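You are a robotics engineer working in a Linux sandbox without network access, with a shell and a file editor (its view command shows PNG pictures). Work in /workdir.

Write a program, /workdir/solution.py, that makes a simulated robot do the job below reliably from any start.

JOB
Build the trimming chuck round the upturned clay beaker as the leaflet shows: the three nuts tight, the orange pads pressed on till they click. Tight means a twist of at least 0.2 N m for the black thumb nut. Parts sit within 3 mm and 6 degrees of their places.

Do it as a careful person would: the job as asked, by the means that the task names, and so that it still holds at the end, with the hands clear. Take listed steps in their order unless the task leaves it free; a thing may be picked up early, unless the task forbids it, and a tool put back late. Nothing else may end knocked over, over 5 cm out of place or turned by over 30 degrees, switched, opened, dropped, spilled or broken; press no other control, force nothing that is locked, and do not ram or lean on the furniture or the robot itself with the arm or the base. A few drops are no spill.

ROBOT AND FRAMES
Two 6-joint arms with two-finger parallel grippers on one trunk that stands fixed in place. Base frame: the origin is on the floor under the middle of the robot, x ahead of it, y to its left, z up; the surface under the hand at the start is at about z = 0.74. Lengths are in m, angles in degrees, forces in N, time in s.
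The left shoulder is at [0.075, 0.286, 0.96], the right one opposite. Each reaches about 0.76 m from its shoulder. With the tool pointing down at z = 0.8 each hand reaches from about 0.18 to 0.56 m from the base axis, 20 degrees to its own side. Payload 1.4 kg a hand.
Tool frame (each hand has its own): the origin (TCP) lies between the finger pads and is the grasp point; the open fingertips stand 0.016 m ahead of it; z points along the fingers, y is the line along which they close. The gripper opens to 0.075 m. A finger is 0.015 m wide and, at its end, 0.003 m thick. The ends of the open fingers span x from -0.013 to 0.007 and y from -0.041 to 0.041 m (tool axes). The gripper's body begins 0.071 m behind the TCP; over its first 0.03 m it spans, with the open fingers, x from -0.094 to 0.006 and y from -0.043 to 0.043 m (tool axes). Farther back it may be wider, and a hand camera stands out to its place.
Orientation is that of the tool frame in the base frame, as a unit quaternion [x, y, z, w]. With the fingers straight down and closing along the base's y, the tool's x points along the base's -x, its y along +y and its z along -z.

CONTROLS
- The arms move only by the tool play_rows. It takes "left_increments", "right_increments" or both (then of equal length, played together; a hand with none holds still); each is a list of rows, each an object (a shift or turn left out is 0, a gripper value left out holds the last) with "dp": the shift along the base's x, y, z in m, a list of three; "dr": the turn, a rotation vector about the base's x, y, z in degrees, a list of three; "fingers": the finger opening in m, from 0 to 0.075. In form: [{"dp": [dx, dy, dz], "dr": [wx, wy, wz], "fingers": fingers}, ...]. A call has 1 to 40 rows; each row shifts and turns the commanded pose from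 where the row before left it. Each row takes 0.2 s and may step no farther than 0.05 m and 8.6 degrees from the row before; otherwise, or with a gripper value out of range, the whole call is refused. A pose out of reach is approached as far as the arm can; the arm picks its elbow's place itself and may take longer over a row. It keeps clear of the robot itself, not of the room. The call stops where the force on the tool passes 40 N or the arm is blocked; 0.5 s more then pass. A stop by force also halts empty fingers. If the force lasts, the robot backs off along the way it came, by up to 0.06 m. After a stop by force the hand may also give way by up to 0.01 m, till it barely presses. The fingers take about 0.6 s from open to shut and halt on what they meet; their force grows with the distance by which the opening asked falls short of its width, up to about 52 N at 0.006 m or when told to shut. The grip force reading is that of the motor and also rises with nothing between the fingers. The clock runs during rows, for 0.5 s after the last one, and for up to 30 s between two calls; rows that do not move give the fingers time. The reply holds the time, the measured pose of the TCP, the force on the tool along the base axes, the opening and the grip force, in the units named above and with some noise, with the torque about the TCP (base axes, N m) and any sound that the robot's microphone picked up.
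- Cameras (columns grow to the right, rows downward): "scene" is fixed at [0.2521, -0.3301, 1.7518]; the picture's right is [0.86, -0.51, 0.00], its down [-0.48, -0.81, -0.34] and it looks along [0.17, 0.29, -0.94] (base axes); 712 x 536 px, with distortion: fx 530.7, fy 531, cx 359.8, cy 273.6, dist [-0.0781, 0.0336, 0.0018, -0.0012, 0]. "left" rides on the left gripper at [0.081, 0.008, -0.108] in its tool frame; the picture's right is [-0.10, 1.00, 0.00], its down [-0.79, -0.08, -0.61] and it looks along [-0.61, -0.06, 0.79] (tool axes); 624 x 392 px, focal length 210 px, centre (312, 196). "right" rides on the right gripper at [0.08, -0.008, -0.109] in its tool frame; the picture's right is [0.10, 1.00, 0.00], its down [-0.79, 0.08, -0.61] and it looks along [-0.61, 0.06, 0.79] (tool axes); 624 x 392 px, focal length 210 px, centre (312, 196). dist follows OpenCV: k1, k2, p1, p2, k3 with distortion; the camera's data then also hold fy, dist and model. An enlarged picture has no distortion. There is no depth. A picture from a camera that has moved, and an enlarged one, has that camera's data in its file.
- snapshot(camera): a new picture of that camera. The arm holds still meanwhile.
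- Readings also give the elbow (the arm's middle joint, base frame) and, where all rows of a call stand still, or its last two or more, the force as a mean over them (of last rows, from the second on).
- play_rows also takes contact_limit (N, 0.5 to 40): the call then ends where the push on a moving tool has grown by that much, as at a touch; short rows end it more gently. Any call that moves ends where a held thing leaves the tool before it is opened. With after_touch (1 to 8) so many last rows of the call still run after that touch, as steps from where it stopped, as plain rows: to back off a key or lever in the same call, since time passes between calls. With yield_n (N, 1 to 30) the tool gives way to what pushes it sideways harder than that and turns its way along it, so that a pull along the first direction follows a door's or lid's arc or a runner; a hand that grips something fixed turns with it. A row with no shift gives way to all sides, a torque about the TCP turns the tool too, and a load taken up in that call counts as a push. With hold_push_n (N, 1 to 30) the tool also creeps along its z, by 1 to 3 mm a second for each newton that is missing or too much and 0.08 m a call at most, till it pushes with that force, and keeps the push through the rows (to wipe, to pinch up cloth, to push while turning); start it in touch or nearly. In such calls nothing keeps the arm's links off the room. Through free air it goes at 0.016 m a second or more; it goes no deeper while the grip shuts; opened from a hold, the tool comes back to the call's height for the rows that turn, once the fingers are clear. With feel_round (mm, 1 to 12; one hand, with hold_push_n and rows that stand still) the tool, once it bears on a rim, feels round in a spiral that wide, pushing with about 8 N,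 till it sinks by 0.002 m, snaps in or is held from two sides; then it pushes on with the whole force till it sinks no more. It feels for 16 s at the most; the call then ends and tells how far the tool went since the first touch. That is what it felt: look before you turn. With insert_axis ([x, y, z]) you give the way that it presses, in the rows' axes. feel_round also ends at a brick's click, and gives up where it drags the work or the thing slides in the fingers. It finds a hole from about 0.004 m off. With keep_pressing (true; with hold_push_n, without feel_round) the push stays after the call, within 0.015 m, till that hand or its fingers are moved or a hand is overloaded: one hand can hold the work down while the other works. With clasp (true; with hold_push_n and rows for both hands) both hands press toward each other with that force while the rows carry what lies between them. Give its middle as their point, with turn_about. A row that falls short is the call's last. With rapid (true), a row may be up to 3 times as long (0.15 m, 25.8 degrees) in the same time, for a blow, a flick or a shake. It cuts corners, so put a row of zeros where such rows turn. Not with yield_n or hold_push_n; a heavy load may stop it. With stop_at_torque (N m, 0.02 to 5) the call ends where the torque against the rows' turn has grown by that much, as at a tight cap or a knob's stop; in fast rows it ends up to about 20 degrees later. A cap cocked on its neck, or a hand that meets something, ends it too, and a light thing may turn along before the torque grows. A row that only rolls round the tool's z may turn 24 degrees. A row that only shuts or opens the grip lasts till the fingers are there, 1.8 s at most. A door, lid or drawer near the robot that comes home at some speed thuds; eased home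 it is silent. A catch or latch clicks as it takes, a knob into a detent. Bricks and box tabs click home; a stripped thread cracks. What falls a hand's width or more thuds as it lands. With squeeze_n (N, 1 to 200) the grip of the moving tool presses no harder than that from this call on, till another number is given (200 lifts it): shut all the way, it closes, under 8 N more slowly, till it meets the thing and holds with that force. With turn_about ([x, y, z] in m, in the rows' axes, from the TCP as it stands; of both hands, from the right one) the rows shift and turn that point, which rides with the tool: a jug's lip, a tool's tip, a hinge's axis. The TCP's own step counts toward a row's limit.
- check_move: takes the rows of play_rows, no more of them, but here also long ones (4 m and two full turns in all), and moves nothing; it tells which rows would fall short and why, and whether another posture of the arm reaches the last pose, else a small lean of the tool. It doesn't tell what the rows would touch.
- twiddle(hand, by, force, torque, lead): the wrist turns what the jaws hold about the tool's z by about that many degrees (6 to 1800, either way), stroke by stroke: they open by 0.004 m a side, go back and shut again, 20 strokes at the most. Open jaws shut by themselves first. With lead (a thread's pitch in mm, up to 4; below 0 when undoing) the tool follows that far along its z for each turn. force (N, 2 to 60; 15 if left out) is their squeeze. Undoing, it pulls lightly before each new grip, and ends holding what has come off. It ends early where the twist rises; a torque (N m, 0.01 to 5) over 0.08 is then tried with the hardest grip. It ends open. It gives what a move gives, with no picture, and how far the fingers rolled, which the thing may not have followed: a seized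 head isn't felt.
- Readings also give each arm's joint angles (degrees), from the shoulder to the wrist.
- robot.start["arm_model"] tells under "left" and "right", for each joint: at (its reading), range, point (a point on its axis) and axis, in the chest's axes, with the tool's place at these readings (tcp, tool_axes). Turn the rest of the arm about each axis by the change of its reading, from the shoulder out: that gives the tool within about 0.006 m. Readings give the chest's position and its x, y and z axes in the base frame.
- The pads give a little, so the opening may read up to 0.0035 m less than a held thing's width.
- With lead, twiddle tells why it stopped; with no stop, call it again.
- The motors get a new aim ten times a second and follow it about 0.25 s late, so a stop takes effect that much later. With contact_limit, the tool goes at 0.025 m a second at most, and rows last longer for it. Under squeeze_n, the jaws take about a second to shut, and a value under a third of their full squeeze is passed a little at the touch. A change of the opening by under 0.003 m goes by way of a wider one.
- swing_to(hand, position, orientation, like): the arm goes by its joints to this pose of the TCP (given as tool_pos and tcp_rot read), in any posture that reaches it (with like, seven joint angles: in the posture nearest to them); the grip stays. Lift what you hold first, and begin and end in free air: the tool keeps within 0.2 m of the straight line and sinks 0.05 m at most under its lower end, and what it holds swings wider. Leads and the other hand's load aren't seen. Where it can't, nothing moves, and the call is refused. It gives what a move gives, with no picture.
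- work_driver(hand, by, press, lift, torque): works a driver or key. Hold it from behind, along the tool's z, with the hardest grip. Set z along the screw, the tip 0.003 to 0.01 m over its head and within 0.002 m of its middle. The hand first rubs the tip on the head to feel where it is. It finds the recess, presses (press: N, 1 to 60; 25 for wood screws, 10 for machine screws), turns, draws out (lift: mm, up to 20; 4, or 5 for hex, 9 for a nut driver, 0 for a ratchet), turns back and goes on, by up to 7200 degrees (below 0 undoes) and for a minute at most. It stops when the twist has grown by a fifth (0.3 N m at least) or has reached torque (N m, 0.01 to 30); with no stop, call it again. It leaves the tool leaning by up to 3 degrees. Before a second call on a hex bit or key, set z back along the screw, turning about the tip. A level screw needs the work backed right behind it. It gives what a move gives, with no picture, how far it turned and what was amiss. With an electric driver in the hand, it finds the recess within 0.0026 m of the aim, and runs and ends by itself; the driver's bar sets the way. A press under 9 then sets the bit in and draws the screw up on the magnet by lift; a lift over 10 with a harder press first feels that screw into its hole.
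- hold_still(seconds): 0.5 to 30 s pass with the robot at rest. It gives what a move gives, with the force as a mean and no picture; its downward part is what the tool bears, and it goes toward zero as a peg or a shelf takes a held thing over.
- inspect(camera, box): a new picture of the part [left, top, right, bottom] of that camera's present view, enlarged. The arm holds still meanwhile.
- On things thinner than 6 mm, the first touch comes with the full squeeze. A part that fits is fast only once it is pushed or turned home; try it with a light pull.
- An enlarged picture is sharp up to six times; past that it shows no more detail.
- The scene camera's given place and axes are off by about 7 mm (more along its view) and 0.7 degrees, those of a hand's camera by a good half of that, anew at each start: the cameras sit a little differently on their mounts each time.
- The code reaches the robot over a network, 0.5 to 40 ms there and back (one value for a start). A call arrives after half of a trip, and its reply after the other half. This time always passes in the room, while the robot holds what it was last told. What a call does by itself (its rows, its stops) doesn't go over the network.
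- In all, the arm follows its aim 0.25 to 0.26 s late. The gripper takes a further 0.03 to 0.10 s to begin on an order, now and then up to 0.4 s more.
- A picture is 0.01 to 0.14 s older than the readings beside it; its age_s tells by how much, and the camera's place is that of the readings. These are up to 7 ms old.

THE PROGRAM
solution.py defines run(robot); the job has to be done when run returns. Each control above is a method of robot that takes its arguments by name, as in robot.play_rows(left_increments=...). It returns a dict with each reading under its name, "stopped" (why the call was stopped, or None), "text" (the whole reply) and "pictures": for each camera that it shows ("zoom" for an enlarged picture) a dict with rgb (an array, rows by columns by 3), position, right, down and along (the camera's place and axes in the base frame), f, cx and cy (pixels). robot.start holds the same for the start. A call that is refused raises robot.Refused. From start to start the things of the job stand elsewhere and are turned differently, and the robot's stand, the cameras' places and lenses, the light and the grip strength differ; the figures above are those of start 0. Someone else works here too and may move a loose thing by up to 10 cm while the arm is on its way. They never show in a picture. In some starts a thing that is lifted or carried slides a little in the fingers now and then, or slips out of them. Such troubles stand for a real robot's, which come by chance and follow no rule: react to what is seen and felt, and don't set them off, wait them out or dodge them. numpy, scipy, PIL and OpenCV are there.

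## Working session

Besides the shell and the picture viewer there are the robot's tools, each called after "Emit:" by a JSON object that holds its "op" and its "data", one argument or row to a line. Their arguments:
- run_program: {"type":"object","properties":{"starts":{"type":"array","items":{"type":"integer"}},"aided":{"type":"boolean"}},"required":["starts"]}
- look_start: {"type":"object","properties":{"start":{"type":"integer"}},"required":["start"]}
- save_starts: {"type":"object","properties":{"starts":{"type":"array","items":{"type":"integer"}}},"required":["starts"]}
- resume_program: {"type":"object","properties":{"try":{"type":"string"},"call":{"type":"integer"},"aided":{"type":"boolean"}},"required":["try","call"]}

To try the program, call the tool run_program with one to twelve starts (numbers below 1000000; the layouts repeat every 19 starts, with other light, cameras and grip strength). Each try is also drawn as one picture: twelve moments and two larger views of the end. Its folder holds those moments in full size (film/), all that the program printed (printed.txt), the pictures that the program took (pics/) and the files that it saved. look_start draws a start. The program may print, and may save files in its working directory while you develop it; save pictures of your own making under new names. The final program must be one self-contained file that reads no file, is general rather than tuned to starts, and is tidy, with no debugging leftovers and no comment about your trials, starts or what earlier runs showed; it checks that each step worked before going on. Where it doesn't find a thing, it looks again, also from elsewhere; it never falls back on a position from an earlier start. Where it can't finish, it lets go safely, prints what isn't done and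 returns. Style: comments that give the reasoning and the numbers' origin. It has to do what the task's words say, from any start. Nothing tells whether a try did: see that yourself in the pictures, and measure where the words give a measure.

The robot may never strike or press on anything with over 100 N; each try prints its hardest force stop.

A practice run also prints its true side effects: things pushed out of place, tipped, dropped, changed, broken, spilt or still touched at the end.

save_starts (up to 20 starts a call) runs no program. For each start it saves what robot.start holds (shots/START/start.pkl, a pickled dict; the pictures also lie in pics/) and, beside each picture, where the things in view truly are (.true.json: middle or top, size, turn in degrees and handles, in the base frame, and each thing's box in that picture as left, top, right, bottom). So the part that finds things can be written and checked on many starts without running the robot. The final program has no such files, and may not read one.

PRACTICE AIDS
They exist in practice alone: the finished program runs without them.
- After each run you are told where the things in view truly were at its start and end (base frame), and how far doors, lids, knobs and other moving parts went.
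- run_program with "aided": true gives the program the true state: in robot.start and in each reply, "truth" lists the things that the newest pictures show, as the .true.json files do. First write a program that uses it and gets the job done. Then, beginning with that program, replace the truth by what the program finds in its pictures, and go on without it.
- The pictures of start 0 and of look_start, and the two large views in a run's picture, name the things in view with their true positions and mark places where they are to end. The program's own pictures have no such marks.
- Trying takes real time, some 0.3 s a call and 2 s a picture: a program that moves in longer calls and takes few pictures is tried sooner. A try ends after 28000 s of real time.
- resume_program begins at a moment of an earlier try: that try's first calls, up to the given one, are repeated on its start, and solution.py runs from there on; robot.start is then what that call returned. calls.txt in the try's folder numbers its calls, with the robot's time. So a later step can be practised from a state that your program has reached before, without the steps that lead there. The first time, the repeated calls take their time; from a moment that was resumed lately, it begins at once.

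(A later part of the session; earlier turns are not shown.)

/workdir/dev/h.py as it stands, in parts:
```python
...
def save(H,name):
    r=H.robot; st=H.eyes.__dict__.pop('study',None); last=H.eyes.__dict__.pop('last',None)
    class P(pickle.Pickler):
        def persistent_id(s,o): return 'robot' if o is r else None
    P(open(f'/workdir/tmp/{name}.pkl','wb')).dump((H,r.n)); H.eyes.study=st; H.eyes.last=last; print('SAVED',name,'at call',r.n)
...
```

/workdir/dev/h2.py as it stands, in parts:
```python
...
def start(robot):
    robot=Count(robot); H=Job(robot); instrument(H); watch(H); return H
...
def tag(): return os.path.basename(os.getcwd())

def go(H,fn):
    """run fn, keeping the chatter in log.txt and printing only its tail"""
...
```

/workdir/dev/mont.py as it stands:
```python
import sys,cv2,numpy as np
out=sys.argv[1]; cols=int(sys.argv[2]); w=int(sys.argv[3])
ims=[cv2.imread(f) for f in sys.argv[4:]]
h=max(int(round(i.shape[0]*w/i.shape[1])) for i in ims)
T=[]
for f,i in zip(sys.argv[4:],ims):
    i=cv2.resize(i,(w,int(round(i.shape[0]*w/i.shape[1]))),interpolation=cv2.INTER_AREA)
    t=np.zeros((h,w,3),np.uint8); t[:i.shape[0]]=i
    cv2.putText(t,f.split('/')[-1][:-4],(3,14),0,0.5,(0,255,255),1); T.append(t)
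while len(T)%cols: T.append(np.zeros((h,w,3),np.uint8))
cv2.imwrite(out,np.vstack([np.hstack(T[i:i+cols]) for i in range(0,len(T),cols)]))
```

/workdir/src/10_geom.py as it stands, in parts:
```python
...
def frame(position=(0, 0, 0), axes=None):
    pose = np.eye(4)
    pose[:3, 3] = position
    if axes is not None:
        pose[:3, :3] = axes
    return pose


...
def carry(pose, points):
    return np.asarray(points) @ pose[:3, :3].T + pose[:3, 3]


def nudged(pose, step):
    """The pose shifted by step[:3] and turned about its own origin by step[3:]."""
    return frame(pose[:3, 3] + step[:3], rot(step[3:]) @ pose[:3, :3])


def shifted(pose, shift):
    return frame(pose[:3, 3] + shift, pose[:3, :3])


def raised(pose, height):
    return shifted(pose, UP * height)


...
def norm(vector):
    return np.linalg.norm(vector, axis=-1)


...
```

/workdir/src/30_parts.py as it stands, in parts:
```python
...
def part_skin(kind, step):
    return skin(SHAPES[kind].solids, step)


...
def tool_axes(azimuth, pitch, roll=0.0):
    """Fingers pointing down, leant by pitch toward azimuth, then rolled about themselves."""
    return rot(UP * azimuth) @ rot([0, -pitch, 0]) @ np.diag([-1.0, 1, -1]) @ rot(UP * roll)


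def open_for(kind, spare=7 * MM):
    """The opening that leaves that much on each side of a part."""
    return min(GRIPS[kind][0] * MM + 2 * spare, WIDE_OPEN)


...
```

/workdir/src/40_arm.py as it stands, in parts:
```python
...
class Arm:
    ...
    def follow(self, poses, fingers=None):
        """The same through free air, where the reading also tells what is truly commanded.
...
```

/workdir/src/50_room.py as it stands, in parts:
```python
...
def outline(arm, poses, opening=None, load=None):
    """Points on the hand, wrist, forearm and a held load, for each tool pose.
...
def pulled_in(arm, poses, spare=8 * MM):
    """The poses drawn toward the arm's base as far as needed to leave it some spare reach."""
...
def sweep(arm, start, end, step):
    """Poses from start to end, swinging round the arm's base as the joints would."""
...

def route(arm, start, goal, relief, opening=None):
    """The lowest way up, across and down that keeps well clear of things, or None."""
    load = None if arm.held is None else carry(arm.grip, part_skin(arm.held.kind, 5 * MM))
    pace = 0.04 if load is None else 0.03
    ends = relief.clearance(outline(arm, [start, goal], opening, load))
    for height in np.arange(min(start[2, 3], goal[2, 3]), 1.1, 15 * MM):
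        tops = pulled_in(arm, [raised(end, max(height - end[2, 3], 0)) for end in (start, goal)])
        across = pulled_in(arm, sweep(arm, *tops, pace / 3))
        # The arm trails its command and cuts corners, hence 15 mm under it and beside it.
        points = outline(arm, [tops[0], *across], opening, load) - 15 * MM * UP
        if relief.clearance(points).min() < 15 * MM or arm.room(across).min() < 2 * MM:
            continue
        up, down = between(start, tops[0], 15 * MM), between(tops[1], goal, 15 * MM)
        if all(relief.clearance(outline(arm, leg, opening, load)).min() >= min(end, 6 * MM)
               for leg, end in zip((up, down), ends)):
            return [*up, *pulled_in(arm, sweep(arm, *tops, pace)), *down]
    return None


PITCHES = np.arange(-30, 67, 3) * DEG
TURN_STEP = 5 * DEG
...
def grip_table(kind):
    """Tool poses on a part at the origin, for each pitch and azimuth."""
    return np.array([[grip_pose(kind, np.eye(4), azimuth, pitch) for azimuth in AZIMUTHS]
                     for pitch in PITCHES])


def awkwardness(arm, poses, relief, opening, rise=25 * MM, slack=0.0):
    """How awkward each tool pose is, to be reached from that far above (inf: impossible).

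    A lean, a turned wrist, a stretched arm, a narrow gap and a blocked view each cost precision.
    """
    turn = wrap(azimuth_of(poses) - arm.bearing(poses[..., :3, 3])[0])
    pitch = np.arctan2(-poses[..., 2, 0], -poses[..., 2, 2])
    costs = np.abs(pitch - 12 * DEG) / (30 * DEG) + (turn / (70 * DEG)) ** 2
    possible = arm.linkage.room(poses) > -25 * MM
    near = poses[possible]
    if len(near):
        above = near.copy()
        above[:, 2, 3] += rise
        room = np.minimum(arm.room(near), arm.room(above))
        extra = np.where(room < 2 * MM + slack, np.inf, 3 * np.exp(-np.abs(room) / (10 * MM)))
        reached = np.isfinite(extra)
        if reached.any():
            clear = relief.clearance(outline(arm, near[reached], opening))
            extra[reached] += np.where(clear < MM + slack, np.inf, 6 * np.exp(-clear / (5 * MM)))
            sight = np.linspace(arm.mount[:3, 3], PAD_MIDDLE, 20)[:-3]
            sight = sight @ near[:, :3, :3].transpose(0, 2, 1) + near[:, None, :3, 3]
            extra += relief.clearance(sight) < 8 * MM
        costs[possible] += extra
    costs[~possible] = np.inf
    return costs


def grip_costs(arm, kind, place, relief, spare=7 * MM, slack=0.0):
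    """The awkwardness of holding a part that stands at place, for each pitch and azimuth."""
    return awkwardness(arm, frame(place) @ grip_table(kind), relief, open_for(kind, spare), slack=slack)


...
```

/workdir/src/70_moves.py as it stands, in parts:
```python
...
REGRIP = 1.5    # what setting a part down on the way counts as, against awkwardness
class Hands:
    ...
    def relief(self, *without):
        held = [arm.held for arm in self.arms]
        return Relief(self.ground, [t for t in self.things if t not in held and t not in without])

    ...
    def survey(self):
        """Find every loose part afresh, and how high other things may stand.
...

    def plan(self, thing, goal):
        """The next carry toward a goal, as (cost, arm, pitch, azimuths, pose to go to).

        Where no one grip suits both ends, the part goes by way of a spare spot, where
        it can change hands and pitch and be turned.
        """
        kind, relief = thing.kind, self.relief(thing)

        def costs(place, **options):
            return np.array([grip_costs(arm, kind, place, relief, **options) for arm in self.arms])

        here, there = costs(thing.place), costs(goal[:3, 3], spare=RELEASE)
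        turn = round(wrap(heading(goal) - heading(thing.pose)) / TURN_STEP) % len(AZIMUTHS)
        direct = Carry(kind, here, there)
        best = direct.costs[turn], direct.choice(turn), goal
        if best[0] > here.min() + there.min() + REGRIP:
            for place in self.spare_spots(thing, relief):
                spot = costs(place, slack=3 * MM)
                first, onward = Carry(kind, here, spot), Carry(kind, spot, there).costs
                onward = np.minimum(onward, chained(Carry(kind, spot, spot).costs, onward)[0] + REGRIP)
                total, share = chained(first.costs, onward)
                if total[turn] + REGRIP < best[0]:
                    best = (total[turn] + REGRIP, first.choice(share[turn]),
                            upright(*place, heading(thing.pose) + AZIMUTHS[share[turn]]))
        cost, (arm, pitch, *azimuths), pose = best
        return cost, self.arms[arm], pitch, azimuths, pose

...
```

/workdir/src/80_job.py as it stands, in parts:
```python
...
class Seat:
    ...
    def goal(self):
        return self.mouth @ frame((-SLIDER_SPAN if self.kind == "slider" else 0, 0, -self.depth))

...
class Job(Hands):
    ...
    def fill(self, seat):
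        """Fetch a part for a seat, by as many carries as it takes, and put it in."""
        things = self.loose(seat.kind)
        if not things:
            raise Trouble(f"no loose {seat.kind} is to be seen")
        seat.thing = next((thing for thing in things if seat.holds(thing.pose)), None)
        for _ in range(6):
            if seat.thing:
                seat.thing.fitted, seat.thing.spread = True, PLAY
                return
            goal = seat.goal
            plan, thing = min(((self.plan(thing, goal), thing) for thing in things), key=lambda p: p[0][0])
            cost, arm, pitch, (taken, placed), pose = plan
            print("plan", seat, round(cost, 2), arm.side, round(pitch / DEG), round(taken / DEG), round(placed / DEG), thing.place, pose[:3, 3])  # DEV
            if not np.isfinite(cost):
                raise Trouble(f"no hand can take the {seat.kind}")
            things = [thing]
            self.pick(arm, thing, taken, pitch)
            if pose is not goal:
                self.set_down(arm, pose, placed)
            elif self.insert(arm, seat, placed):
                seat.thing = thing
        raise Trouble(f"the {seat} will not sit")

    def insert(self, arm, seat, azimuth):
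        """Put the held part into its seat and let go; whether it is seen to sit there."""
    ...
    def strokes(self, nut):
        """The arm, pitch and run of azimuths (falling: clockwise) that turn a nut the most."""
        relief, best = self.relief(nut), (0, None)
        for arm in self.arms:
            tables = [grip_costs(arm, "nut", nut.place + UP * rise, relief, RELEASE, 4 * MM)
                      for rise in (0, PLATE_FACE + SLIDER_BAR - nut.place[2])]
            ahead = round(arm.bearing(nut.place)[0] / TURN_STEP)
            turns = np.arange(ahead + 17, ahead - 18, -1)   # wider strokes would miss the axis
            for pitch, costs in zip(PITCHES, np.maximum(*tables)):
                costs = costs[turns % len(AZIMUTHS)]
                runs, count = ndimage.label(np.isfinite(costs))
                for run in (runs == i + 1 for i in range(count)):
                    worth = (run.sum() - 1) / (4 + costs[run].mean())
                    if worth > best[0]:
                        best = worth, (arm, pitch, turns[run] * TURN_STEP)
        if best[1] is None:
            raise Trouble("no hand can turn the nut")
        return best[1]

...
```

```bash
cd /workdir; python - <<'E'
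s=open('src/50_room.py').read()
a=s.index('def route(');b=s.index('PITCHES =')
s=s[:a]+'''def climb(arm, pose, clearance):
    """Poses that lead upward from a pose, swerving or leaning only where reach or room run out."""
    def ease(poses):
        return np.minimum(arm.room(poses), 8 * MM), np.minimum(clearance(poses), 12 * MM)

    moves = np.array(list(itertools.product((-1, 0, 1), (-1, 0, 1), (0, 1), (-1, 0, 1))))
    worth = (3 * moves[:, 2] - 0.5 * norm(moves[:, [0, 1, 3]])) * MM - ~moves.any(1)
    room, clear = ease([pose])
    for _ in range(40):
        options = [raised(pose, 15 * MM)]
        rooms, clears = ease(options)
        best = 0
        if rooms[0] < room or clears[0] < clear:
            options = [nudged(pose, np.r_[move[:3] * [7, 7, 12] * MM, pose[:3, 1] * move[3] * 3 * DEG])
                       for move in moves]
            rooms, clears = ease(options)
            allowed = (rooms >= min(room, 2 * MM)) & (clears >= min(clear, 4 * MM))
            best = np.where(allowed, worth + rooms + clears, -2).argmax()
        pose, room, clear = options[best], rooms[best], clears[best]
        yield pose


def route(arm, start, goal, relief, opening=None):
    """The lowest way up, across and down that keeps well clear of things, or None."""
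    load = None if arm.held is None else carry(arm.grip, part_skin(arm.held.kind, 5 * MM))
    pace = 0.04 if load is None else 0.03

    def clearance(poses, under=0.0):
        return relief.clearance(outline(arm, poses, opening, load) - under * UP)

    legs = [start], [goal]
    climbs = [climb(arm, leg[0], clearance) for leg in legs]
    for height in np.arange(min(start[2, 3], goal[2, 3]), 1.1, 15 * MM):
        for leg, onward in zip(legs, climbs):
            while leg[-1][2, 3] < height - 5 * MM and (pose := next(onward, None)) is not None:
                leg.append(pose)
        tops = [leg[-1] for leg in legs]
        across = pulled_in(arm, sweep(arm, *tops, pace / 3))
        # The arm trails its command and cuts corners, hence 15 mm under it and beside it.
        if clearance([tops[0], *across], 15 * MM).min() >= 15 * MM and arm.room(across).min() >= 2 * MM:
            return [*legs[0][1:], *pulled_in(arm, sweep(arm, *tops, pace)), *legs[1][::-1]]
    return None


'''+s[b:]
s=s.replace('''def awkwardness(arm, poses, relief, opening, rise=25 * MM, slack=0.0):''','''def awkwardness(arm, poses, relief, openings, rise=25 * MM, slack=0.0):''')
s=s.replace('''            clear = relief.clearance(outline(arm, near[reached], opening))
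''','''            clear = np.min([relief.clearance(outline(arm, near[reached], o)) for o in openings], 0)
''')
s=s.replace('''def grip_costs(arm, kind, place, relief, spare=7 * MM, slack=0.0):''','''def grip_costs(arm, kind, place, relief, spare=7 * MM, **options):''')
s=s.replace('''    return awkwardness(arm, frame(place) @ grip_table(kind), relief, open_for(kind, spare), slack=slack)''','''    openings = open_for(kind, spare), open_for(kind, 0)
    return awkwardness(arm, frame(place) @ grip_table(kind), relief, openings, **options)''')
s=s.replace('''    def ease(poses):
        return np.minimum(arm.room(poses), 8 * MM), np.minimum(clearance(poses), 12 * MM)
''','''    def ease(poses):
        return np.minimum(arm.room(poses), 8 * MM), np.minimum(clearance(poses), 12 * MM)
''').replace("    room, clear = ease([pose])\n","    (room,), (clear,) = ease([pose])\n")
open('src/50_room.py','w').write(s)
s=open('src/70_moves.py').read()
s=s.replace("def plan(self, thing, goal):","def plan(self, thing, goal, rise):")
s=s.replace("costs(goal[:3, 3], spare=RELEASE)","costs(goal[:3, 3], spare=RELEASE, rise=rise)")
s=s.replace("        if best[0] > here.min() + there.min() + REGRIP:","        if best[0] > here.min() + there.min() + REGRIP and kind != \"rod\":    # a rod will not stand")
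open('src/70_moves.py','w').write(s)
s=open('src/80_job.py').read()
s=s.replace("self.plan(thing, goal), thing)","self.plan(thing, goal, seat.depth + 15 * MM), thing)")
s=s.replace("relief, RELEASE, 4 * MM)","relief, RELEASE, slack=4 * MM)")
open('src/80_job.py','w').write(s)
E
export OMP_NUM_THREADS=1 OPENBLAS_NUM_THREADS=1; (python dev/kin.py 0 1 2 3 4 5 & python dev/kin.py 6 7 8 9 10; wait)
```

```text
6 done 16 carries 17 rows 1745 nopost 0 strokes [95, 125, 170] 31s []
0 done 16 carries 17 rows 1703 nopost 0 strokes [125, 170, 170] 33s []
7 done 14 carries 17 rows 1515 nopost 0 strokes [135, 170, 170] 23s ['!! pad 3: no hand can take the pad']
1 done 16 carries 17 rows 1835 nopost 0 strokes [90, 150, 170] 28s []
8 done 16 carries 18 rows 1910 nopost 0 strokes [135, 170, 170] 30s []
2 done 16 carries 18 rows 1687 nopost 0 strokes [75, 150, 170] 24s []
9 done 16 carries 17 rows 1836 nopost 0 strokes [145, 170, 170] 29s []
10 done 2 carries 3 rows 186 nopost 0 strokes [] 3s ['!! slider 2: no hand can take the slider']
3 done 16 carries 18 rows 1836 nopost 0 strokes [95, 165, 170] 33s []
4 done 16 carries 18 rows 1958 nopost 0 strokes [170, 170, 170] 29s []
5 done 16 carries 18 rows 1854 nopost 0 strokes [125, 170, 170] 30s []
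```

```bash
cd /workdir; cat > solution.py <<'E'
import sys; sys.path.insert(0,'/workdir/dev')
from h2 import *
def run(robot):
    H=start(robot)
    def f():
        H.survey(); H.base.thing=H.plate; save(H,'sv_'+tag().split('start')[1])
    go(H,f)
E
sed -i 's/L\[-4:\]/L[-3:]/' dev/h2.py; grep plan tmp/kin_7.txt | tail -3; grep plan tmp/kin_10.txt; python dev/mont.py tmp/m.png 2 640 $(ls runs/023_start7/M*.png runs/023_start10/M*.png) shots/7/pics/000_scene.png $(ls runs/023_start10/pics/*zoom*.png | head -1)
```

```text
plan pad 1 2.63 right 21 35 360 [ 0.34 -0.1   0.74] [ 0.56 -0.17  0.84]
plan pad 2 2.79 left 39 355 670 [0.66 0.15 0.74] [ 0.49 -0.13  0.84]
plan pad 3 inf left -30 0 0 [ 0.68 -0.04  0.74] [ 0.49 -0.22  0.84]
plan slider 1 0.62 left 12 70 355 [0.39 0.58 0.74] [0.55 0.38 0.78]
plan slider 3 2.52 left 12 305 430 [0.44 0.49 0.74] [0.53 0.3  0.78]
plan slider 2 inf left -30 0 5 [0.12 0.47 0.74] [0.46 0.36 0.78]
```

View /workdir/tmp/m.png

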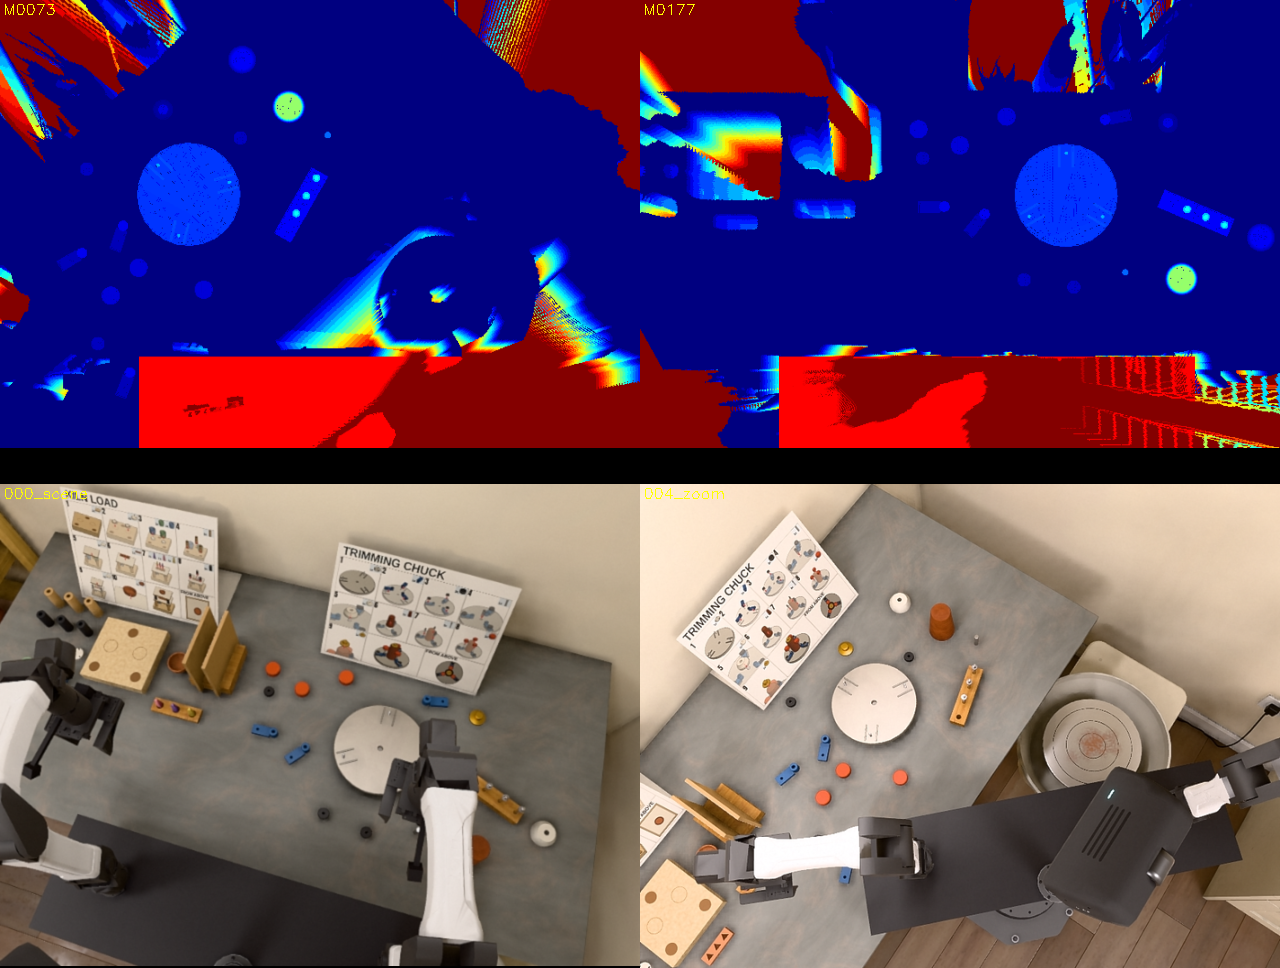

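Emit:
{"op": "run_program", "data": {
  "starts": [11,12,13,14,15,16,17,18]
}}

```text
start 11: the program ran to its end; ended at 46 s after 182 calls; force stops 0; side effects: none; picture: runs/024_start11/film.png
truly, at the start (base frame, m): chuck plate middle [0.529, -0.159, 0.77], turned -93.0 degrees; centre pin middle [0.391, -0.333, 0.763], turned -113.0 degrees; centring cone middle [0.325, -0.485, 0.752], turned -57.0 degrees; leather-hard beaker middle [0.585, -0.535, 0.792], turned -40.0 degrees; trimming spinner middle [0.301, -0.268, 0.749], turned -81.0 degrees; chuck slider middle [0.307, -0.128, 0.751], turned -133.0 degrees; chuck rod middle [0.455, -0.384, 0.781], turned -99.0 degrees; chuck slider middle [0.51, 0.097, 0.751], turned 101.0 degrees; chuck rod middle [0.447, -0.428, 0.781], turned -99.0 degrees; chuck slider middle [0.298, 0.047, 0.751], turned 157.0 degrees; chuck rod middle [0.44, -0.471, 0.781], turned -99.0 degrees; black thumb nut middle [0.308, -0.046, 0.747], turned 174.0 degrees; chuck pad middle [0.54, 0.171, 0.749], turned 88.0 degrees; black thumb nut middle [0.475, 0.007, 0.747], turned 40.0 degrees; chuck pad middle [0.606, 0.1, 0.749], turned -87.0 degrees; black thumb nut middle [0.377, 0.015, 0.747], turned 153.0 degrees
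truly, at the end (base frame, m): chuck plate middle [0.529, -0.159, 0.77], turned -93.0 degrees; centre pin middle [0.391, -0.333, 0.763], turned -113.0 degrees; centring cone middle [0.325, -0.485, 0.752], turned -57.0 degrees; leather-hard beaker middle [0.585, -0.535, 0.792], turned -40.0 degrees; trimming spinner middle [0.301, -0.268, 0.749], turned -81.0 degrees; chuck slider middle [0.307, -0.128, 0.751], turned -133.0 degrees; chuck rod middle [0.455, -0.384, 0.781], turned -99.0 degrees; chuck slider middle [0.51, 0.097, 0.751], turned 101.0 degrees; chuck rod middle [0.447, -0.428, 0.781], turned -99.0 degrees; chuck slider middle [0.298, 0.047, 0.751], turned 157.0 degrees; chuck rod middle [0.44, -0.471, 0.781], turned -99.0 degrees; black thumb nut middle [0.308, -0.046, 0.747], turned 174.0 degrees; chuck pad middle [0.54, 0.171, 0.749], turned 88.0 degrees; black thumb nut middle [0.475, 0.007, 0.747], turned 40.0 degrees; chuck pad middle [0.606, 0.1, 0.749], turned -87.0 degrees; black thumb nut middle [0.377, 0.015, 0.747], turned 153.0 degrees

MISSING {} cal [array([-2.16,  4.13,  3.41]), array([ 0.89,  3.28, -3.16])]
SAVED sv_11 at call 182

start 12: the program ran to its end; ended at 32 s after 53 calls; force stops 0; side effects: none; picture: runs/024_start12/film.png
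truly, at the start (base frame, m): chuck plate middle [0.593, -0.106, 0.77], turned -94.0 degrees; centre pin middle [0.756, -0.365, 0.763], turned 96.0 degrees; centring cone middle [0.643, -0.313, 0.752], turned -16.0 degrees; leather-hard beaker middle [0.417, -0.452, 0.792], turned -7.0 degrees; trimming spinner middle [0.642, -0.476, 0.749], turned 17.0 degrees; chuck slider middle [0.685, 0.236, 0.751], turned -179.0 degrees; chuck rod middle [0.384, -0.248, 0.781], turned -124.0 degrees; chuck slider middle [0.324, 0.023, 0.751], turned 74.0 degrees; chuck rod middle [0.359, -0.284, 0.781], turned -124.0 degrees; chuck slider middle [0.352, 0.183, 0.751], turned 112.0 degrees; chuck rod middle [0.335, -0.321, 0.781], turned -124.0 degrees; black thumb nut middle [0.555, -0.297, 0.747], turned -134.0 degrees; chuck pad middle [0.432, 0.054, 0.749], turned 123.0 degrees; black thumb nut middle [0.427, -0.039, 0.747], turned 103.0 degrees; chuck pad middle [0.627, 0.072, 0.749], turned -81.0 degrees; black thumb nut middle [0.368, 0.257, 0.747], turned 0.0 degrees
truly, at the end (base frame, m): chuck plate middle [0.593, -0.106, 0.77], turned -94.0 degrees; centre pin middle [0.756, -0.365, 0.763], turned 96.0 degrees; centring cone middle [0.643, -0.313, 0.752], turned -16.0 degrees; leather-hard beaker middle [0.417, -0.452, 0.792], turned -7.0 degrees; trimming spinner middle [0.642, -0.476, 0.749], turned 17.0 degrees; chuck slider middle [0.685, 0.236, 0.751], turned -179.0 degrees; chuck rod middle [0.384, -0.248, 0.781], turned -124.0 degrees; chuck slider middle [0.324, 0.023, 0.751], turned 74.0 degrees; chuck rod middle [0.359, -0.284, 0.781], turned -124.0 degrees; chuck slider middle [0.352, 0.183, 0.751], turned 112.0 degrees; chuck rod middle [0.335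, -0.321, 0.781], turned -124.0 degrees; black thumb nut middle [0.555, -0.297, 0.747], turned -134.0 degrees; chuck pad middle [0.432, 0.054, 0.749], turned 123.0 degrees; black thumb nut middle [0.427, -0.039, 0.747], turned 103.0 degrees; chuck pad middle [0.627, 0.072, 0.749], turned -81.0 degrees; black thumb nut middle [0.368, 0.257, 0.747], turned 0.0 degrees

MISSING {} cal [array([ 0.51,  0.77, -6.28]), array([ 1.92, -1.65, -0.7 ])]
SAVED sv_12 at call 53

start 13: the program ran to its end; ended at 30 s after 53 calls; force stops 0; side effects: none; picture: runs/024_start13/film.png
truly, at the start (base frame, m): chuck plate middle [0.572, -0.12, 0.77], turned -89.0 degrees; centre pin middle [0.52, -0.34, 0.763], turned 6.0 degrees; centring cone middle [0.324, -0.16, 0.752], turned 128.0 degrees; leather-hard beaker middle [0.716, -0.382, 0.792], turned -78.0 degrees; trimming spinner middle [0.362, -0.434, 0.749], turned 81.0 degrees; chuck slider middle [0.269, 0.072, 0.751], turned -86.0 degrees; chuck rod middle [0.475, -0.318, 0.781], turned -90.0 degrees; chuck slider middle [0.648, 0.177, 0.751], turned 53.0 degrees; chuck rod middle [0.475, -0.362, 0.781], turned -90.0 degrees; chuck slider middle [0.411, 0.154, 0.751], turned 137.0 degrees; chuck rod middle [0.475, -0.406, 0.781], turned -90.0 degrees; black thumb nut middle [0.388, 0.062, 0.747], turned -99.0 degrees; chuck pad middle [0.362, -0.06, 0.749], turned 39.0 degrees; black thumb nut middle [0.444, 0.031, 0.747], turned 83.0 degrees; chuck pad middle [0.669, 0.058, 0.749], turned -148.0 degrees; black thumb nut middle [0.563, 0.148, 0.747], turned 105.0 degrees
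truly, at the end (base frame, m): chuck plate middle [0.572, -0.12, 0.77], turned -89.0 degrees; centre pin middle [0.52, -0.34, 0.763], turned 6.0 degrees; centring cone middle [0.324, -0.16, 0.752], turned 128.0 degrees; leather-hard beaker middle [0.716, -0.382, 0.792], turned -78.0 degrees; trimming spinner middle [0.362, -0.434, 0.749], turned 81.0 degrees; chuck slider middle [0.269, 0.072, 0.751], turned -86.0 degrees; chuck rod middle [0.475, -0.318, 0.781], turned -90.0 degrees; chuck slider middle [0.648, 0.177, 0.751], turned 53.0 degrees; chuck rod middle [0.475, -0.362, 0.781], turned -90.0 degrees; chuck slider middle [0.411, 0.154, 0.751], turned 137.0 degrees; chuck rod middle [0.475, -0.406, 0.781], turned -90.0 degrees; black thumb nut middle [0.388, 0.062, 0.747], turned -99.0 degrees; chuck pad middle [0.362, -0.06, 0.749], turned 39.0 degrees; black thumb nut middle [0.444, 0.031, 0.747], turned 83.0 degrees; chuck pad middle [0.669, 0.058, 0.749], turned -148.0 degrees; black thumb nut middle [0.563, 0.148, 0.747], turned 105.0 degrees

MISSING {} cal [array([-0.01,  1.43,  1.81]), array([ 1.68, -1.31,  0.25])]
SAVED sv_13 at call 53

start 14: the program ran to its end; ended at 32 s after 52 calls; force stops 0; side effects: none; picture: runs/024_start14/film.png
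truly, at the start (base frame, m): chuck plate middle [0.536, -0.113, 0.77], turned -91.0 degrees; centre pin middle [0.583, -0.259, 0.763], turned -143.0 degrees; centring cone middle [0.52, -0.307, 0.752], turned -90.0 degrees; leather-hard beaker middle [0.538, -0.414, 0.792], turned 78.0 degrees; trimming spinner middle [0.651, -0.277, 0.749], turned 141.0 degrees; chuck slider middle [0.488, 0.155, 0.751], turned -178.0 degrees; chuck rod middle [0.372, -0.25, 0.781], turned -89.0 degrees; chuck slider middle [0.416, 0.034, 0.751], turned -1.0 degrees; chuck rod middle [0.373, -0.294, 0.781], turned -89.0 degrees; chuck slider middle [0.278, 0.073, 0.751], turned -170.0 degrees; chuck rod middle [0.374, -0.338, 0.781], turned -89.0 degrees; black thumb nut middle [0.358, -0.071, 0.747], turned -64.0 degrees; chuck pad middle [0.71, 0.151, 0.749], turned 109.0 degrees; black thumb nut middle [0.673, 0.039, 0.747], turned -155.0 degrees; chuck pad middle [0.489, 0.071, 0.749], turned -105.0 degrees; black thumb nut middle [0.341, 0.161, 0.747], turned -114.0 degrees
truly, at the end (base frame, m): chuck plate middle [0.536, -0.113, 0.77], turned -91.0 degrees; centre pin middle [0.583, -0.259, 0.763], turned -143.0 degrees; centring cone middle [0.52, -0.307, 0.752], turned -90.0 degrees; leather-hard beaker middle [0.538, -0.414, 0.792], turned 78.0 degrees; trimming spinner middle [0.651, -0.277, 0.749], turned 141.0 degrees; chuck slider middle [0.488, 0.155, 0.751], turned -178.0 degrees; chuck rod middle [0.372, -0.25, 0.781], turned -89.0 degrees; chuck slider middle [0.416, 0.034, 0.751], turned -1.0 degrees; chuck rod middle [0.373, -0.294, 0.781], turned -89.0 degrees; chuck slider middle [0.278, 0.073, 0.751], turned -170.0 degrees; chuck rod middle [0.374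, -0.338, 0.781], turned -89.0 degrees; black thumb nut middle [0.358, -0.071, 0.747], turned -64.0 degrees; chuck pad middle [0.71, 0.151, 0.749], turned 109.0 degrees; black thumb nut middle [0.673, 0.039, 0.747], turned -155.0 degrees; chuck pad middle [0.489, 0.071, 0.749], turned -105.0 degrees; black thumb nut middle [0.341, 0.161, 0.747], turned -114.0 degrees

MISSING {} cal [array([ 1.7 , -1.99,  1.41]), array([-0.55,  4.29,  4.46])]
SAVED sv_14 at call 52

start 15: the program ran to its end; ended at 41 s after 69 calls; force stops 0; side effects: none; picture: runs/024_start15/film.png
truly, at the start (base frame, m): chuck plate middle [0.513, -0.115, 0.77], turned -90.0 degrees; centre pin middle [0.62, -0.441, 0.763], turned -91.0 degrees; centring cone middle [0.553, -0.391, 0.752], turned 126.0 degrees; leather-hard beaker middle [0.283, -0.204, 0.792], turned -113.0 degrees; trimming spinner middle [0.517, -0.301, 0.749], turned 47.0 degrees; chuck slider middle [0.538, 0.213, 0.751], turned 161.0 degrees; chuck rod middle [0.431, -0.306, 0.781], turned -89.0 degrees; chuck slider middle [0.569, 0.119, 0.751], turned 37.0 degrees; chuck rod middle [0.432, -0.35, 0.781], turned -89.0 degrees; chuck slider middle [0.324, 0.154, 0.751], turned -45.0 degrees; chuck rod middle [0.433, -0.394, 0.781], turned -89.0 degrees; black thumb nut middle [0.304, -0.022, 0.747], turned 35.0 degrees; chuck pad middle [0.319, -0.112, 0.749], turned 64.0 degrees; black thumb nut middle [0.421, 0.049, 0.747], turned -151.0 degrees; chuck pad middle [0.666, -0.016, 0.749], turned -59.0 degrees; black thumb nut middle [0.756, 0.166, 0.747], turned 17.0 degrees
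truly, at the end (base frame, m): chuck plate middle [0.513, -0.115, 0.77], turned -90.0 degrees; centre pin middle [0.62, -0.441, 0.763], turned -91.0 degrees; centring cone middle [0.553, -0.391, 0.752], turned 126.0 degrees; leather-hard beaker middle [0.283, -0.204, 0.792], turned -113.0 degrees; trimming spinner middle [0.517, -0.301, 0.749], turned 47.0 degrees; chuck slider middle [0.538, 0.213, 0.751], turned 161.0 degrees; chuck rod middle [0.431, -0.306, 0.781], turned -89.0 degrees; chuck slider middle [0.569, 0.119, 0.751], turned 37.0 degrees; chuck rod middle [0.432, -0.35, 0.781], turned -89.0 degrees; chuck slider middle [0.324, 0.154, 0.751], turned -45.0 degrees; chuck rod middle [0.433, -0.394, 0.781], turned -89.0 degrees; black thumb nut middle [0.304, -0.022, 0.747], turned 35.0 degrees; chuck pad middle [0.319, -0.112, 0.749], turned 64.0 degrees; black thumb nut middle [0.421, 0.049, 0.747], turned -151.0 degrees; chuck pad middle [0.666, -0.016, 0.749], turned -59.0 degrees; black thumb nut middle [0.756, 0.166, 0.747], turned 17.0 degrees

MISSING {} cal [array([-4.33, -1.11,  5.27]), array([0.99, 6.44, 3.57])]
SAVED sv_15 at call 69

start 16: the program ran to its end; ended at 45 s after 111 calls; force stops 0; side effects: none; picture: runs/024_start16/film.png
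truly, at the start (base frame, m): chuck plate middle [0.585, -0.265, 0.77], turned 88.0 degrees; centre pin middle [0.442, -0.193, 0.763], turned -85.0 degrees; centring cone middle [0.323, -0.542, 0.752], turned 165.0 degrees; leather-hard beaker middle [0.567, -0.494, 0.792], turned 92.0 degrees; trimming spinner middle [0.325, -0.444, 0.749], turned 172.0 degrees; chuck slider middle [0.517, 0.017, 0.751], turned -107.0 degrees; chuck rod middle [0.425, -0.418, 0.781], turned -90.0 degrees; chuck slider middle [0.45, -0.075, 0.751], turned 130.0 degrees; chuck rod middle [0.425, -0.462, 0.781], turned -90.0 degrees; chuck slider middle [0.234, -0.024, 0.751], turned -30.0 degrees; chuck rod middle [0.425, -0.506, 0.781], turned -90.0 degrees; black thumb nut middle [0.365, -0.28, 0.747], turned -106.0 degrees; chuck pad middle [0.637, 0.057, 0.749], turned -95.0 degrees; black thumb nut middle [0.371, 0.151, 0.747], turned 145.0 degrees; chuck pad middle [0.346, -0.142, 0.749], turned -140.0 degrees; black thumb nut middle [0.443, 0.008, 0.747], turned 91.0 degrees
truly, at the end (base frame, m): chuck plate middle [0.585, -0.265, 0.77], turned 88.0 degrees; centre pin middle [0.442, -0.193, 0.763], turned -85.0 degrees; centring cone middle [0.323, -0.542, 0.752], turned 165.0 degrees; leather-hard beaker middle [0.567, -0.494, 0.792], turned 92.0 degrees; trimming spinner middle [0.325, -0.444, 0.749], turned 172.0 degrees; chuck slider middle [0.517, 0.017, 0.751], turned -107.0 degrees; chuck rod middle [0.425, -0.418, 0.781], turned -90.0 degrees; chuck slider middle [0.45, -0.075, 0.751], turned 130.0 degrees; chuck rod middle [0.425, -0.462, 0.781], turned -90.0 degrees; chuck slider middle [0.234, -0.024, 0.751], turned -30.0 degrees; chuck rod middle [0.425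, -0.506, 0.781], turned -90.0 degrees; black thumb nut middle [0.365, -0.28, 0.747], turned -106.0 degrees; chuck pad middle [0.637, 0.057, 0.749], turned -95.0 degrees; black thumb nut middle [0.371, 0.151, 0.747], turned 145.0 degrees; chuck pad middle [0.346, -0.142, 0.749], turned -140.0 degrees; black thumb nut middle [0.443, 0.008, 0.747], turned 91.0 degrees

MISSING {} cal [array([-5.01,  6.3 ,  9.39]), array([-3.62, -4.69,  7.35])]
SAVED sv_16 at call 111

start 17: the program ran to its end; ended at 31 s after 56 calls; force stops 0; side effects: none; picture: runs/024_start17/film.png
truly, at the start (base frame, m): chuck plate middle [0.624, -0.154, 0.77], turned 90.0 degrees; centre pin middle [0.423, -0.143, 0.763], turned -115.0 degrees; centring cone middle [0.482, -0.49, 0.752], turned 44.0 degrees; leather-hard beaker middle [0.306, -0.252, 0.792], turned 59.0 degrees; trimming spinner middle [0.699, -0.332, 0.749], turned -21.0 degrees; chuck slider middle [0.371, 0.202, 0.751], turned 143.0 degrees; chuck rod middle [0.475, -0.263, 0.781], turned -89.0 degrees; chuck slider middle [0.691, 0.018, 0.751], turned -73.0 degrees; chuck rod middle [0.475, -0.307, 0.781], turned -89.0 degrees; chuck slider middle [0.42, 0.01, 0.751], turned -90.0 degrees; chuck rod middle [0.476, -0.351, 0.781], turned -89.0 degrees; black thumb nut middle [0.586, 0.179, 0.747], turned 152.0 degrees; chuck pad middle [0.619, 0.099, 0.749], turned 59.0 degrees; black thumb nut middle [0.271, 0.013, 0.747], turned -12.0 degrees; chuck pad middle [0.616, 0.011, 0.749], turned -150.0 degrees; black thumb nut middle [0.541, 0.075, 0.747], turned -44.0 degrees
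truly, at the end (base frame, m): chuck plate middle [0.624, -0.154, 0.77], turned 90.0 degrees; centre pin middle [0.423, -0.143, 0.763], turned -115.0 degrees; centring cone middle [0.482, -0.49, 0.752], turned 44.0 degrees; leather-hard beaker middle [0.306, -0.252, 0.792], turned 59.0 degrees; trimming spinner middle [0.699, -0.332, 0.749], turned -21.0 degrees; chuck slider middle [0.371, 0.202, 0.751], turned 143.0 degrees; chuck rod middle [0.475, -0.263, 0.781], turned -89.0 degrees; chuck slider middle [0.691, 0.018, 0.751], turned -73.0 degrees; chuck rod middle [0.475, -0.307, 0.781], turned -89.0 degrees; chuck slider middle [0.42, 0.01, 0.751], turned -90.0 degrees; chuck rod middle [0.476, -0.351, 0.781], turned -89.0 degrees; black thumb nut middle [0.586, 0.179, 0.747], turned 152.0 degrees; chuck pad middle [0.619, 0.099, 0.749], turned 59.0 degrees; black thumb nut middle [0.271, 0.013, 0.747], turned -12.0 degrees; chuck pad middle [0.616, 0.011, 0.749], turned -150.0 degrees; black thumb nut middle [0.541, 0.075, 0.747], turned -44.0 degrees

MISSING {} cal [array([-0.12, -1.46, -1.31]), array([ 5.13, -4.59, -4.79])]
SAVED sv_17 at call 56

start 18: the program ran to its end; ended at 32 s after 95 calls; force stops 0; side effects: none; picture: runs/024_start18/film.png
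truly, at the start (base frame, m): chuck plate middle [0.575, -0.121, 0.77], turned -87.0 degrees; centre pin middle [0.295, -0.28, 0.763], turned -166.0 degrees; centring cone middle [0.746, -0.375, 0.752], turned -86.0 degrees; leather-hard beaker middle [0.494, -0.51, 0.792], turned -37.0 degrees; trimming spinner middle [0.74, -0.047, 0.749], turned 124.0 degrees; chuck slider middle [0.408, 0.252, 0.751], turned 87.0 degrees; chuck rod middle [0.469, -0.335, 0.781], turned -88.0 degrees; chuck slider middle [0.342, 0.073, 0.751], turned 53.0 degrees; chuck rod middle [0.471, -0.379, 0.781], turned -88.0 degrees; chuck slider middle [0.407, -0.175, 0.751], turned -169.0 degrees; chuck rod middle [0.473, -0.423, 0.781], turned -88.0 degrees; black thumb nut middle [0.595, 0.205, 0.747], turned -11.0 degrees; chuck pad middle [0.513, 0.098, 0.749], turned -159.0 degrees; black thumb nut middle [0.356, 0.171, 0.747], turned -62.0 degrees; chuck pad middle [0.627, 0.1, 0.749], turned -44.0 degrees; black thumb nut middle [0.582, 0.031, 0.747], turned -19.0 degrees
truly, at the end (base frame, m): chuck plate middle [0.575, -0.121, 0.77], turned -87.0 degrees; centre pin middle [0.295, -0.28, 0.763], turned -166.0 degrees; centring cone middle [0.746, -0.375, 0.752], turned -86.0 degrees; leather-hard beaker middle [0.494, -0.51, 0.792], turned -37.0 degrees; trimming spinner middle [0.74, -0.047, 0.749], turned 124.0 degrees; chuck slider middle [0.408, 0.252, 0.751], turned 87.0 degrees; chuck rod middle [0.469, -0.335, 0.781], turned -88.0 degrees; chuck slider middle [0.342, 0.073, 0.751], turned 53.0 degrees; chuck rod middle [0.471, -0.379, 0.781], turned -88.0 degrees; chuck slider middle [0.407, -0.175, 0.751], turned -169.0 degrees; chuck rod middle [0.473, -0.423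, 0.781], turned -88.0 degrees; black thumb nut middle [0.595, 0.205, 0.747], turned -11.0 degrees; chuck pad middle [0.513, 0.098, 0.749], turned -159.0 degrees; black thumb nut middle [0.356, 0.171, 0.747], turned -62.0 degrees; chuck pad middle [0.627, 0.1, 0.749], turned -44.0 degrees; black thumb nut middle [0.582, 0.031, 0.747], turned -19.0 degrees

MISSING {} cal [array([ 4.62,  0.68, -1.71]), array([-1.95, -1.72, -0.71])]
SAVED sv_18 at call 95
```

```bash
cd /workdir; export OMP_NUM_THREADS=1 OPENBLAS_NUM_THREADS=1; (python dev/kin.py 11 12 13 14 & python dev/kin.py 15 16 17 18; wait); grep -h "find\[" runs/024_start*/log.txt | grep -E "\(0\.[3-6]" | cut -c1-150; cat > solution.py <<'E'
import sys; sys.path.insert(0,'/workdir/dev')
from h2 import *
def run(robot):
    a=Arm(robot,'left')
    def chk(poses):
        rows=[];last=a.command
        for p in poses:
            s=gap(p,last); rows.append({'dp':s[:3].tolist(),'dr':(s[3:]/DEG).tolist()}); last=p
        r=robot.check_move(left_increments=rows)
        return r['text'].replace('\n',' | ')[:330]
    top=frame((0.1,0.55,1.0),tool_axes(80*DEG,0))
    a.follow(sweep(a,a.pose,top,0.04))
    for az,p in((0,0),(45,0),(90,0),(90,-20),(135,0),(45,-20)):
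        for y in (0.52,0.50,0.49,0.48,0.47,0.46,0.45,.44):
            g=frame((0.10,y,0.77),tool_axes(az*DEG,p*DEG))
            t=chk([shifted(g,[0,0.55-y,0.23]),shifted(g,[0,0.55-y,0]),g])
            if 'every row' not in t: print(az,p,y,round(a.linkage.room(g)*1000),t); break
        else: print(az,p,'ok')
E
```

```text
15 done 5 carries 6 rows 600 nopost 0 strokes [125, 170] 10s ['!! nut 2: no hand can take the nut']
16 done 5 carries 6 rows 693 nopost 0 strokes [120, 115] 15s ['!! nut 2: no hand can take the nut']
11 done 16 carries 17 rows 1811 nopost 0 strokes [135, 170, 170] 27s []
17 done 12 carries 15 rows 1363 nopost 0 strokes [80, 110, 170] 25s ['!! pad 1: no hand can take the pad']
12 done 16 carries 18 rows 1856 nopost 0 strokes [65, 135, 170] 26s []
18 done 15 carries 17 rows 1584 nopost 0 strokes [85, 155, 170] 33s ['!! spinner: no hand can take the spinner']
13 done 16 carries 20 rows 2103 nopost 0 strokes [90, 150, 170] 35s []
14 done 16 carries 18 rows 1731 nopost 0 strokes [110, 170, 170] 26s []
  find[scene] plate [(0.59, 0.523, -0.162)]
  find[scene] beaker [(0.56, 0.589, -0.537)]
  find[scene] beaker [(0.53, 0.274, -0.191)]
  find[scene] plate [(0.66, 0.574, -0.263)]
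  find[scene] slider [(0.92, 0.457, -0.087), (0.88, 0.519, 0.043), (0.63, 0.208, -0.002)]
  find[scene] spinner [(0.54, 0.309, -0.439)]
  find[scene] nut [(0.87, 0.438, 0.014), (0.85, 0.368, 0.16), (0.48, 0.656, 0.671), (0.46, 0.35, -0.277)]
```

Emit:
{"op": "run_program", "data": {
  "starts": [10]
}}

```text
start 10: the program ran to its end; ended at 3 s after 19 calls; force stops 0; side effects: none; picture: runs/025_start10/film.png
truly, at the start (base frame, m): chuck plate middle [0.493, 0.352, 0.77], turned -43.0 degrees; centre pin middle [0.624, 0.051, 0.763], turned 36.0 degrees; centring cone middle [0.785, 0.238, 0.752], turned 75.0 degrees; leather-hard beaker middle [0.684, 0.136, 0.792], turned -94.0 degrees; trimming spinner middle [0.676, 0.409, 0.749], turned 126.0 degrees; chuck slider middle [0.084, 0.486, 0.751], turned 159.0 degrees; chuck rod middle [0.453, 0.119, 0.781], turned -29.0 degrees; chuck slider middle [0.353, 0.603, 0.751], turned 121.0 degrees; chuck rod middle [0.492, 0.097, 0.781], turned -29.0 degrees; chuck slider middle [0.402, 0.501, 0.751], turned 162.0 degrees; chuck rod middle [0.53, 0.075, 0.781], turned -29.0 degrees; black thumb nut middle [0.616, 0.241, 0.747], turned -163.0 degrees; chuck pad middle [0.286, 0.318, 0.749], turned -84.0 degrees; black thumb nut middle [0.168, 0.548, 0.747], turned -152.0 degrees; chuck pad middle [0.333, 0.46, 0.749], turned 63.0 degrees; black thumb nut middle [0.546, 0.574, 0.747], turned 117.0 degrees
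truly, at the end (base frame, m): chuck plate middle [0.493, 0.352, 0.77], turned -43.0 degrees; centre pin middle [0.624, 0.051, 0.763], turned 36.0 degrees; centring cone middle [0.785, 0.238, 0.752], turned 75.0 degrees; leather-hard beaker middle [0.684, 0.136, 0.792], turned -94.0 degrees; trimming spinner middle [0.676, 0.409, 0.749], turned 126.0 degrees; chuck slider middle [0.084, 0.486, 0.751], turned 159.0 degrees; chuck rod middle [0.453, 0.119, 0.781], turned -29.0 degrees; chuck slider middle [0.353, 0.603, 0.751], turned 121.0 degrees; chuck rod middle [0.492, 0.097, 0.781], turned -29.0 degrees; chuck slider middle [0.402, 0.501, 0.751], turned 162.0 degrees; chuck rod middle [0.53, 0.075, 0.781], turned -29.0 degrees; black thumb nut middle [0.616, 0.241, 0.747], turned -163.0 degrees; chuck pad middle [0.286, 0.318, 0.749], turned -84.0 degrees; black thumb nut middle [0.168, 0.548, 0.747], turned -152.0 degrees; chuck pad middle [0.333, 0.46, 0.749], turned 63.0 degrees; black thumb nut middle [0.546, 0.574, 0.747], turned 117.0 degrees
0 0 0.49 51 left hand would fall short: row 3 (row 3: the arm would meet the robot's body; short by 0.008 m and 0.0 degrees; no clear posture reaches the last pose from here; it does with the tool turned by [-15.0, 0.0, 0.0] degrees about the base axes)
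45 0 0.47 53 left hand would fall short: row 3 (row 3: the arm would meet the robot's body; short by 0.014 m and 0.0 degrees; no clear posture reaches the last pose from here; it does with the tool turned by [-15.0, 0.0, 0.0] degrees about the base axes)
90 0 0.48 60 left hand would fall short: row 3 (row 3: the arm would meet the robot's body; short by 0.004 m and 0.0 degrees; no clear posture reaches the last pose from here; it does with the tool turned by [-11.0, -11.0, 0.0] degrees about the base axes)
90 -20 0.52 81 left hand would fall short: row 1 (row 1: joint 4 at its end (1 is at the shoulder); short by 0.001 m and 13.0 degrees; another posture of the arm reaches the last pose)
135 0 0.48 52 left hand would fall short: row 3 (row 3: the arm would meet the robot's body; short by 0.003 m and 0.0 degrees; no clear posture reaches the last pose from here; it does with the tool turned by [-11.0, -11.0, 0.0] degrees about the base axes)
45 -20 0.52 88 left hand would fall short: row 1 (row 1: joint 4 at its end (1 is at the shoulder); short by 0.001 m and 21.0 degrees; another posture of the arm reaches the last pose)
```

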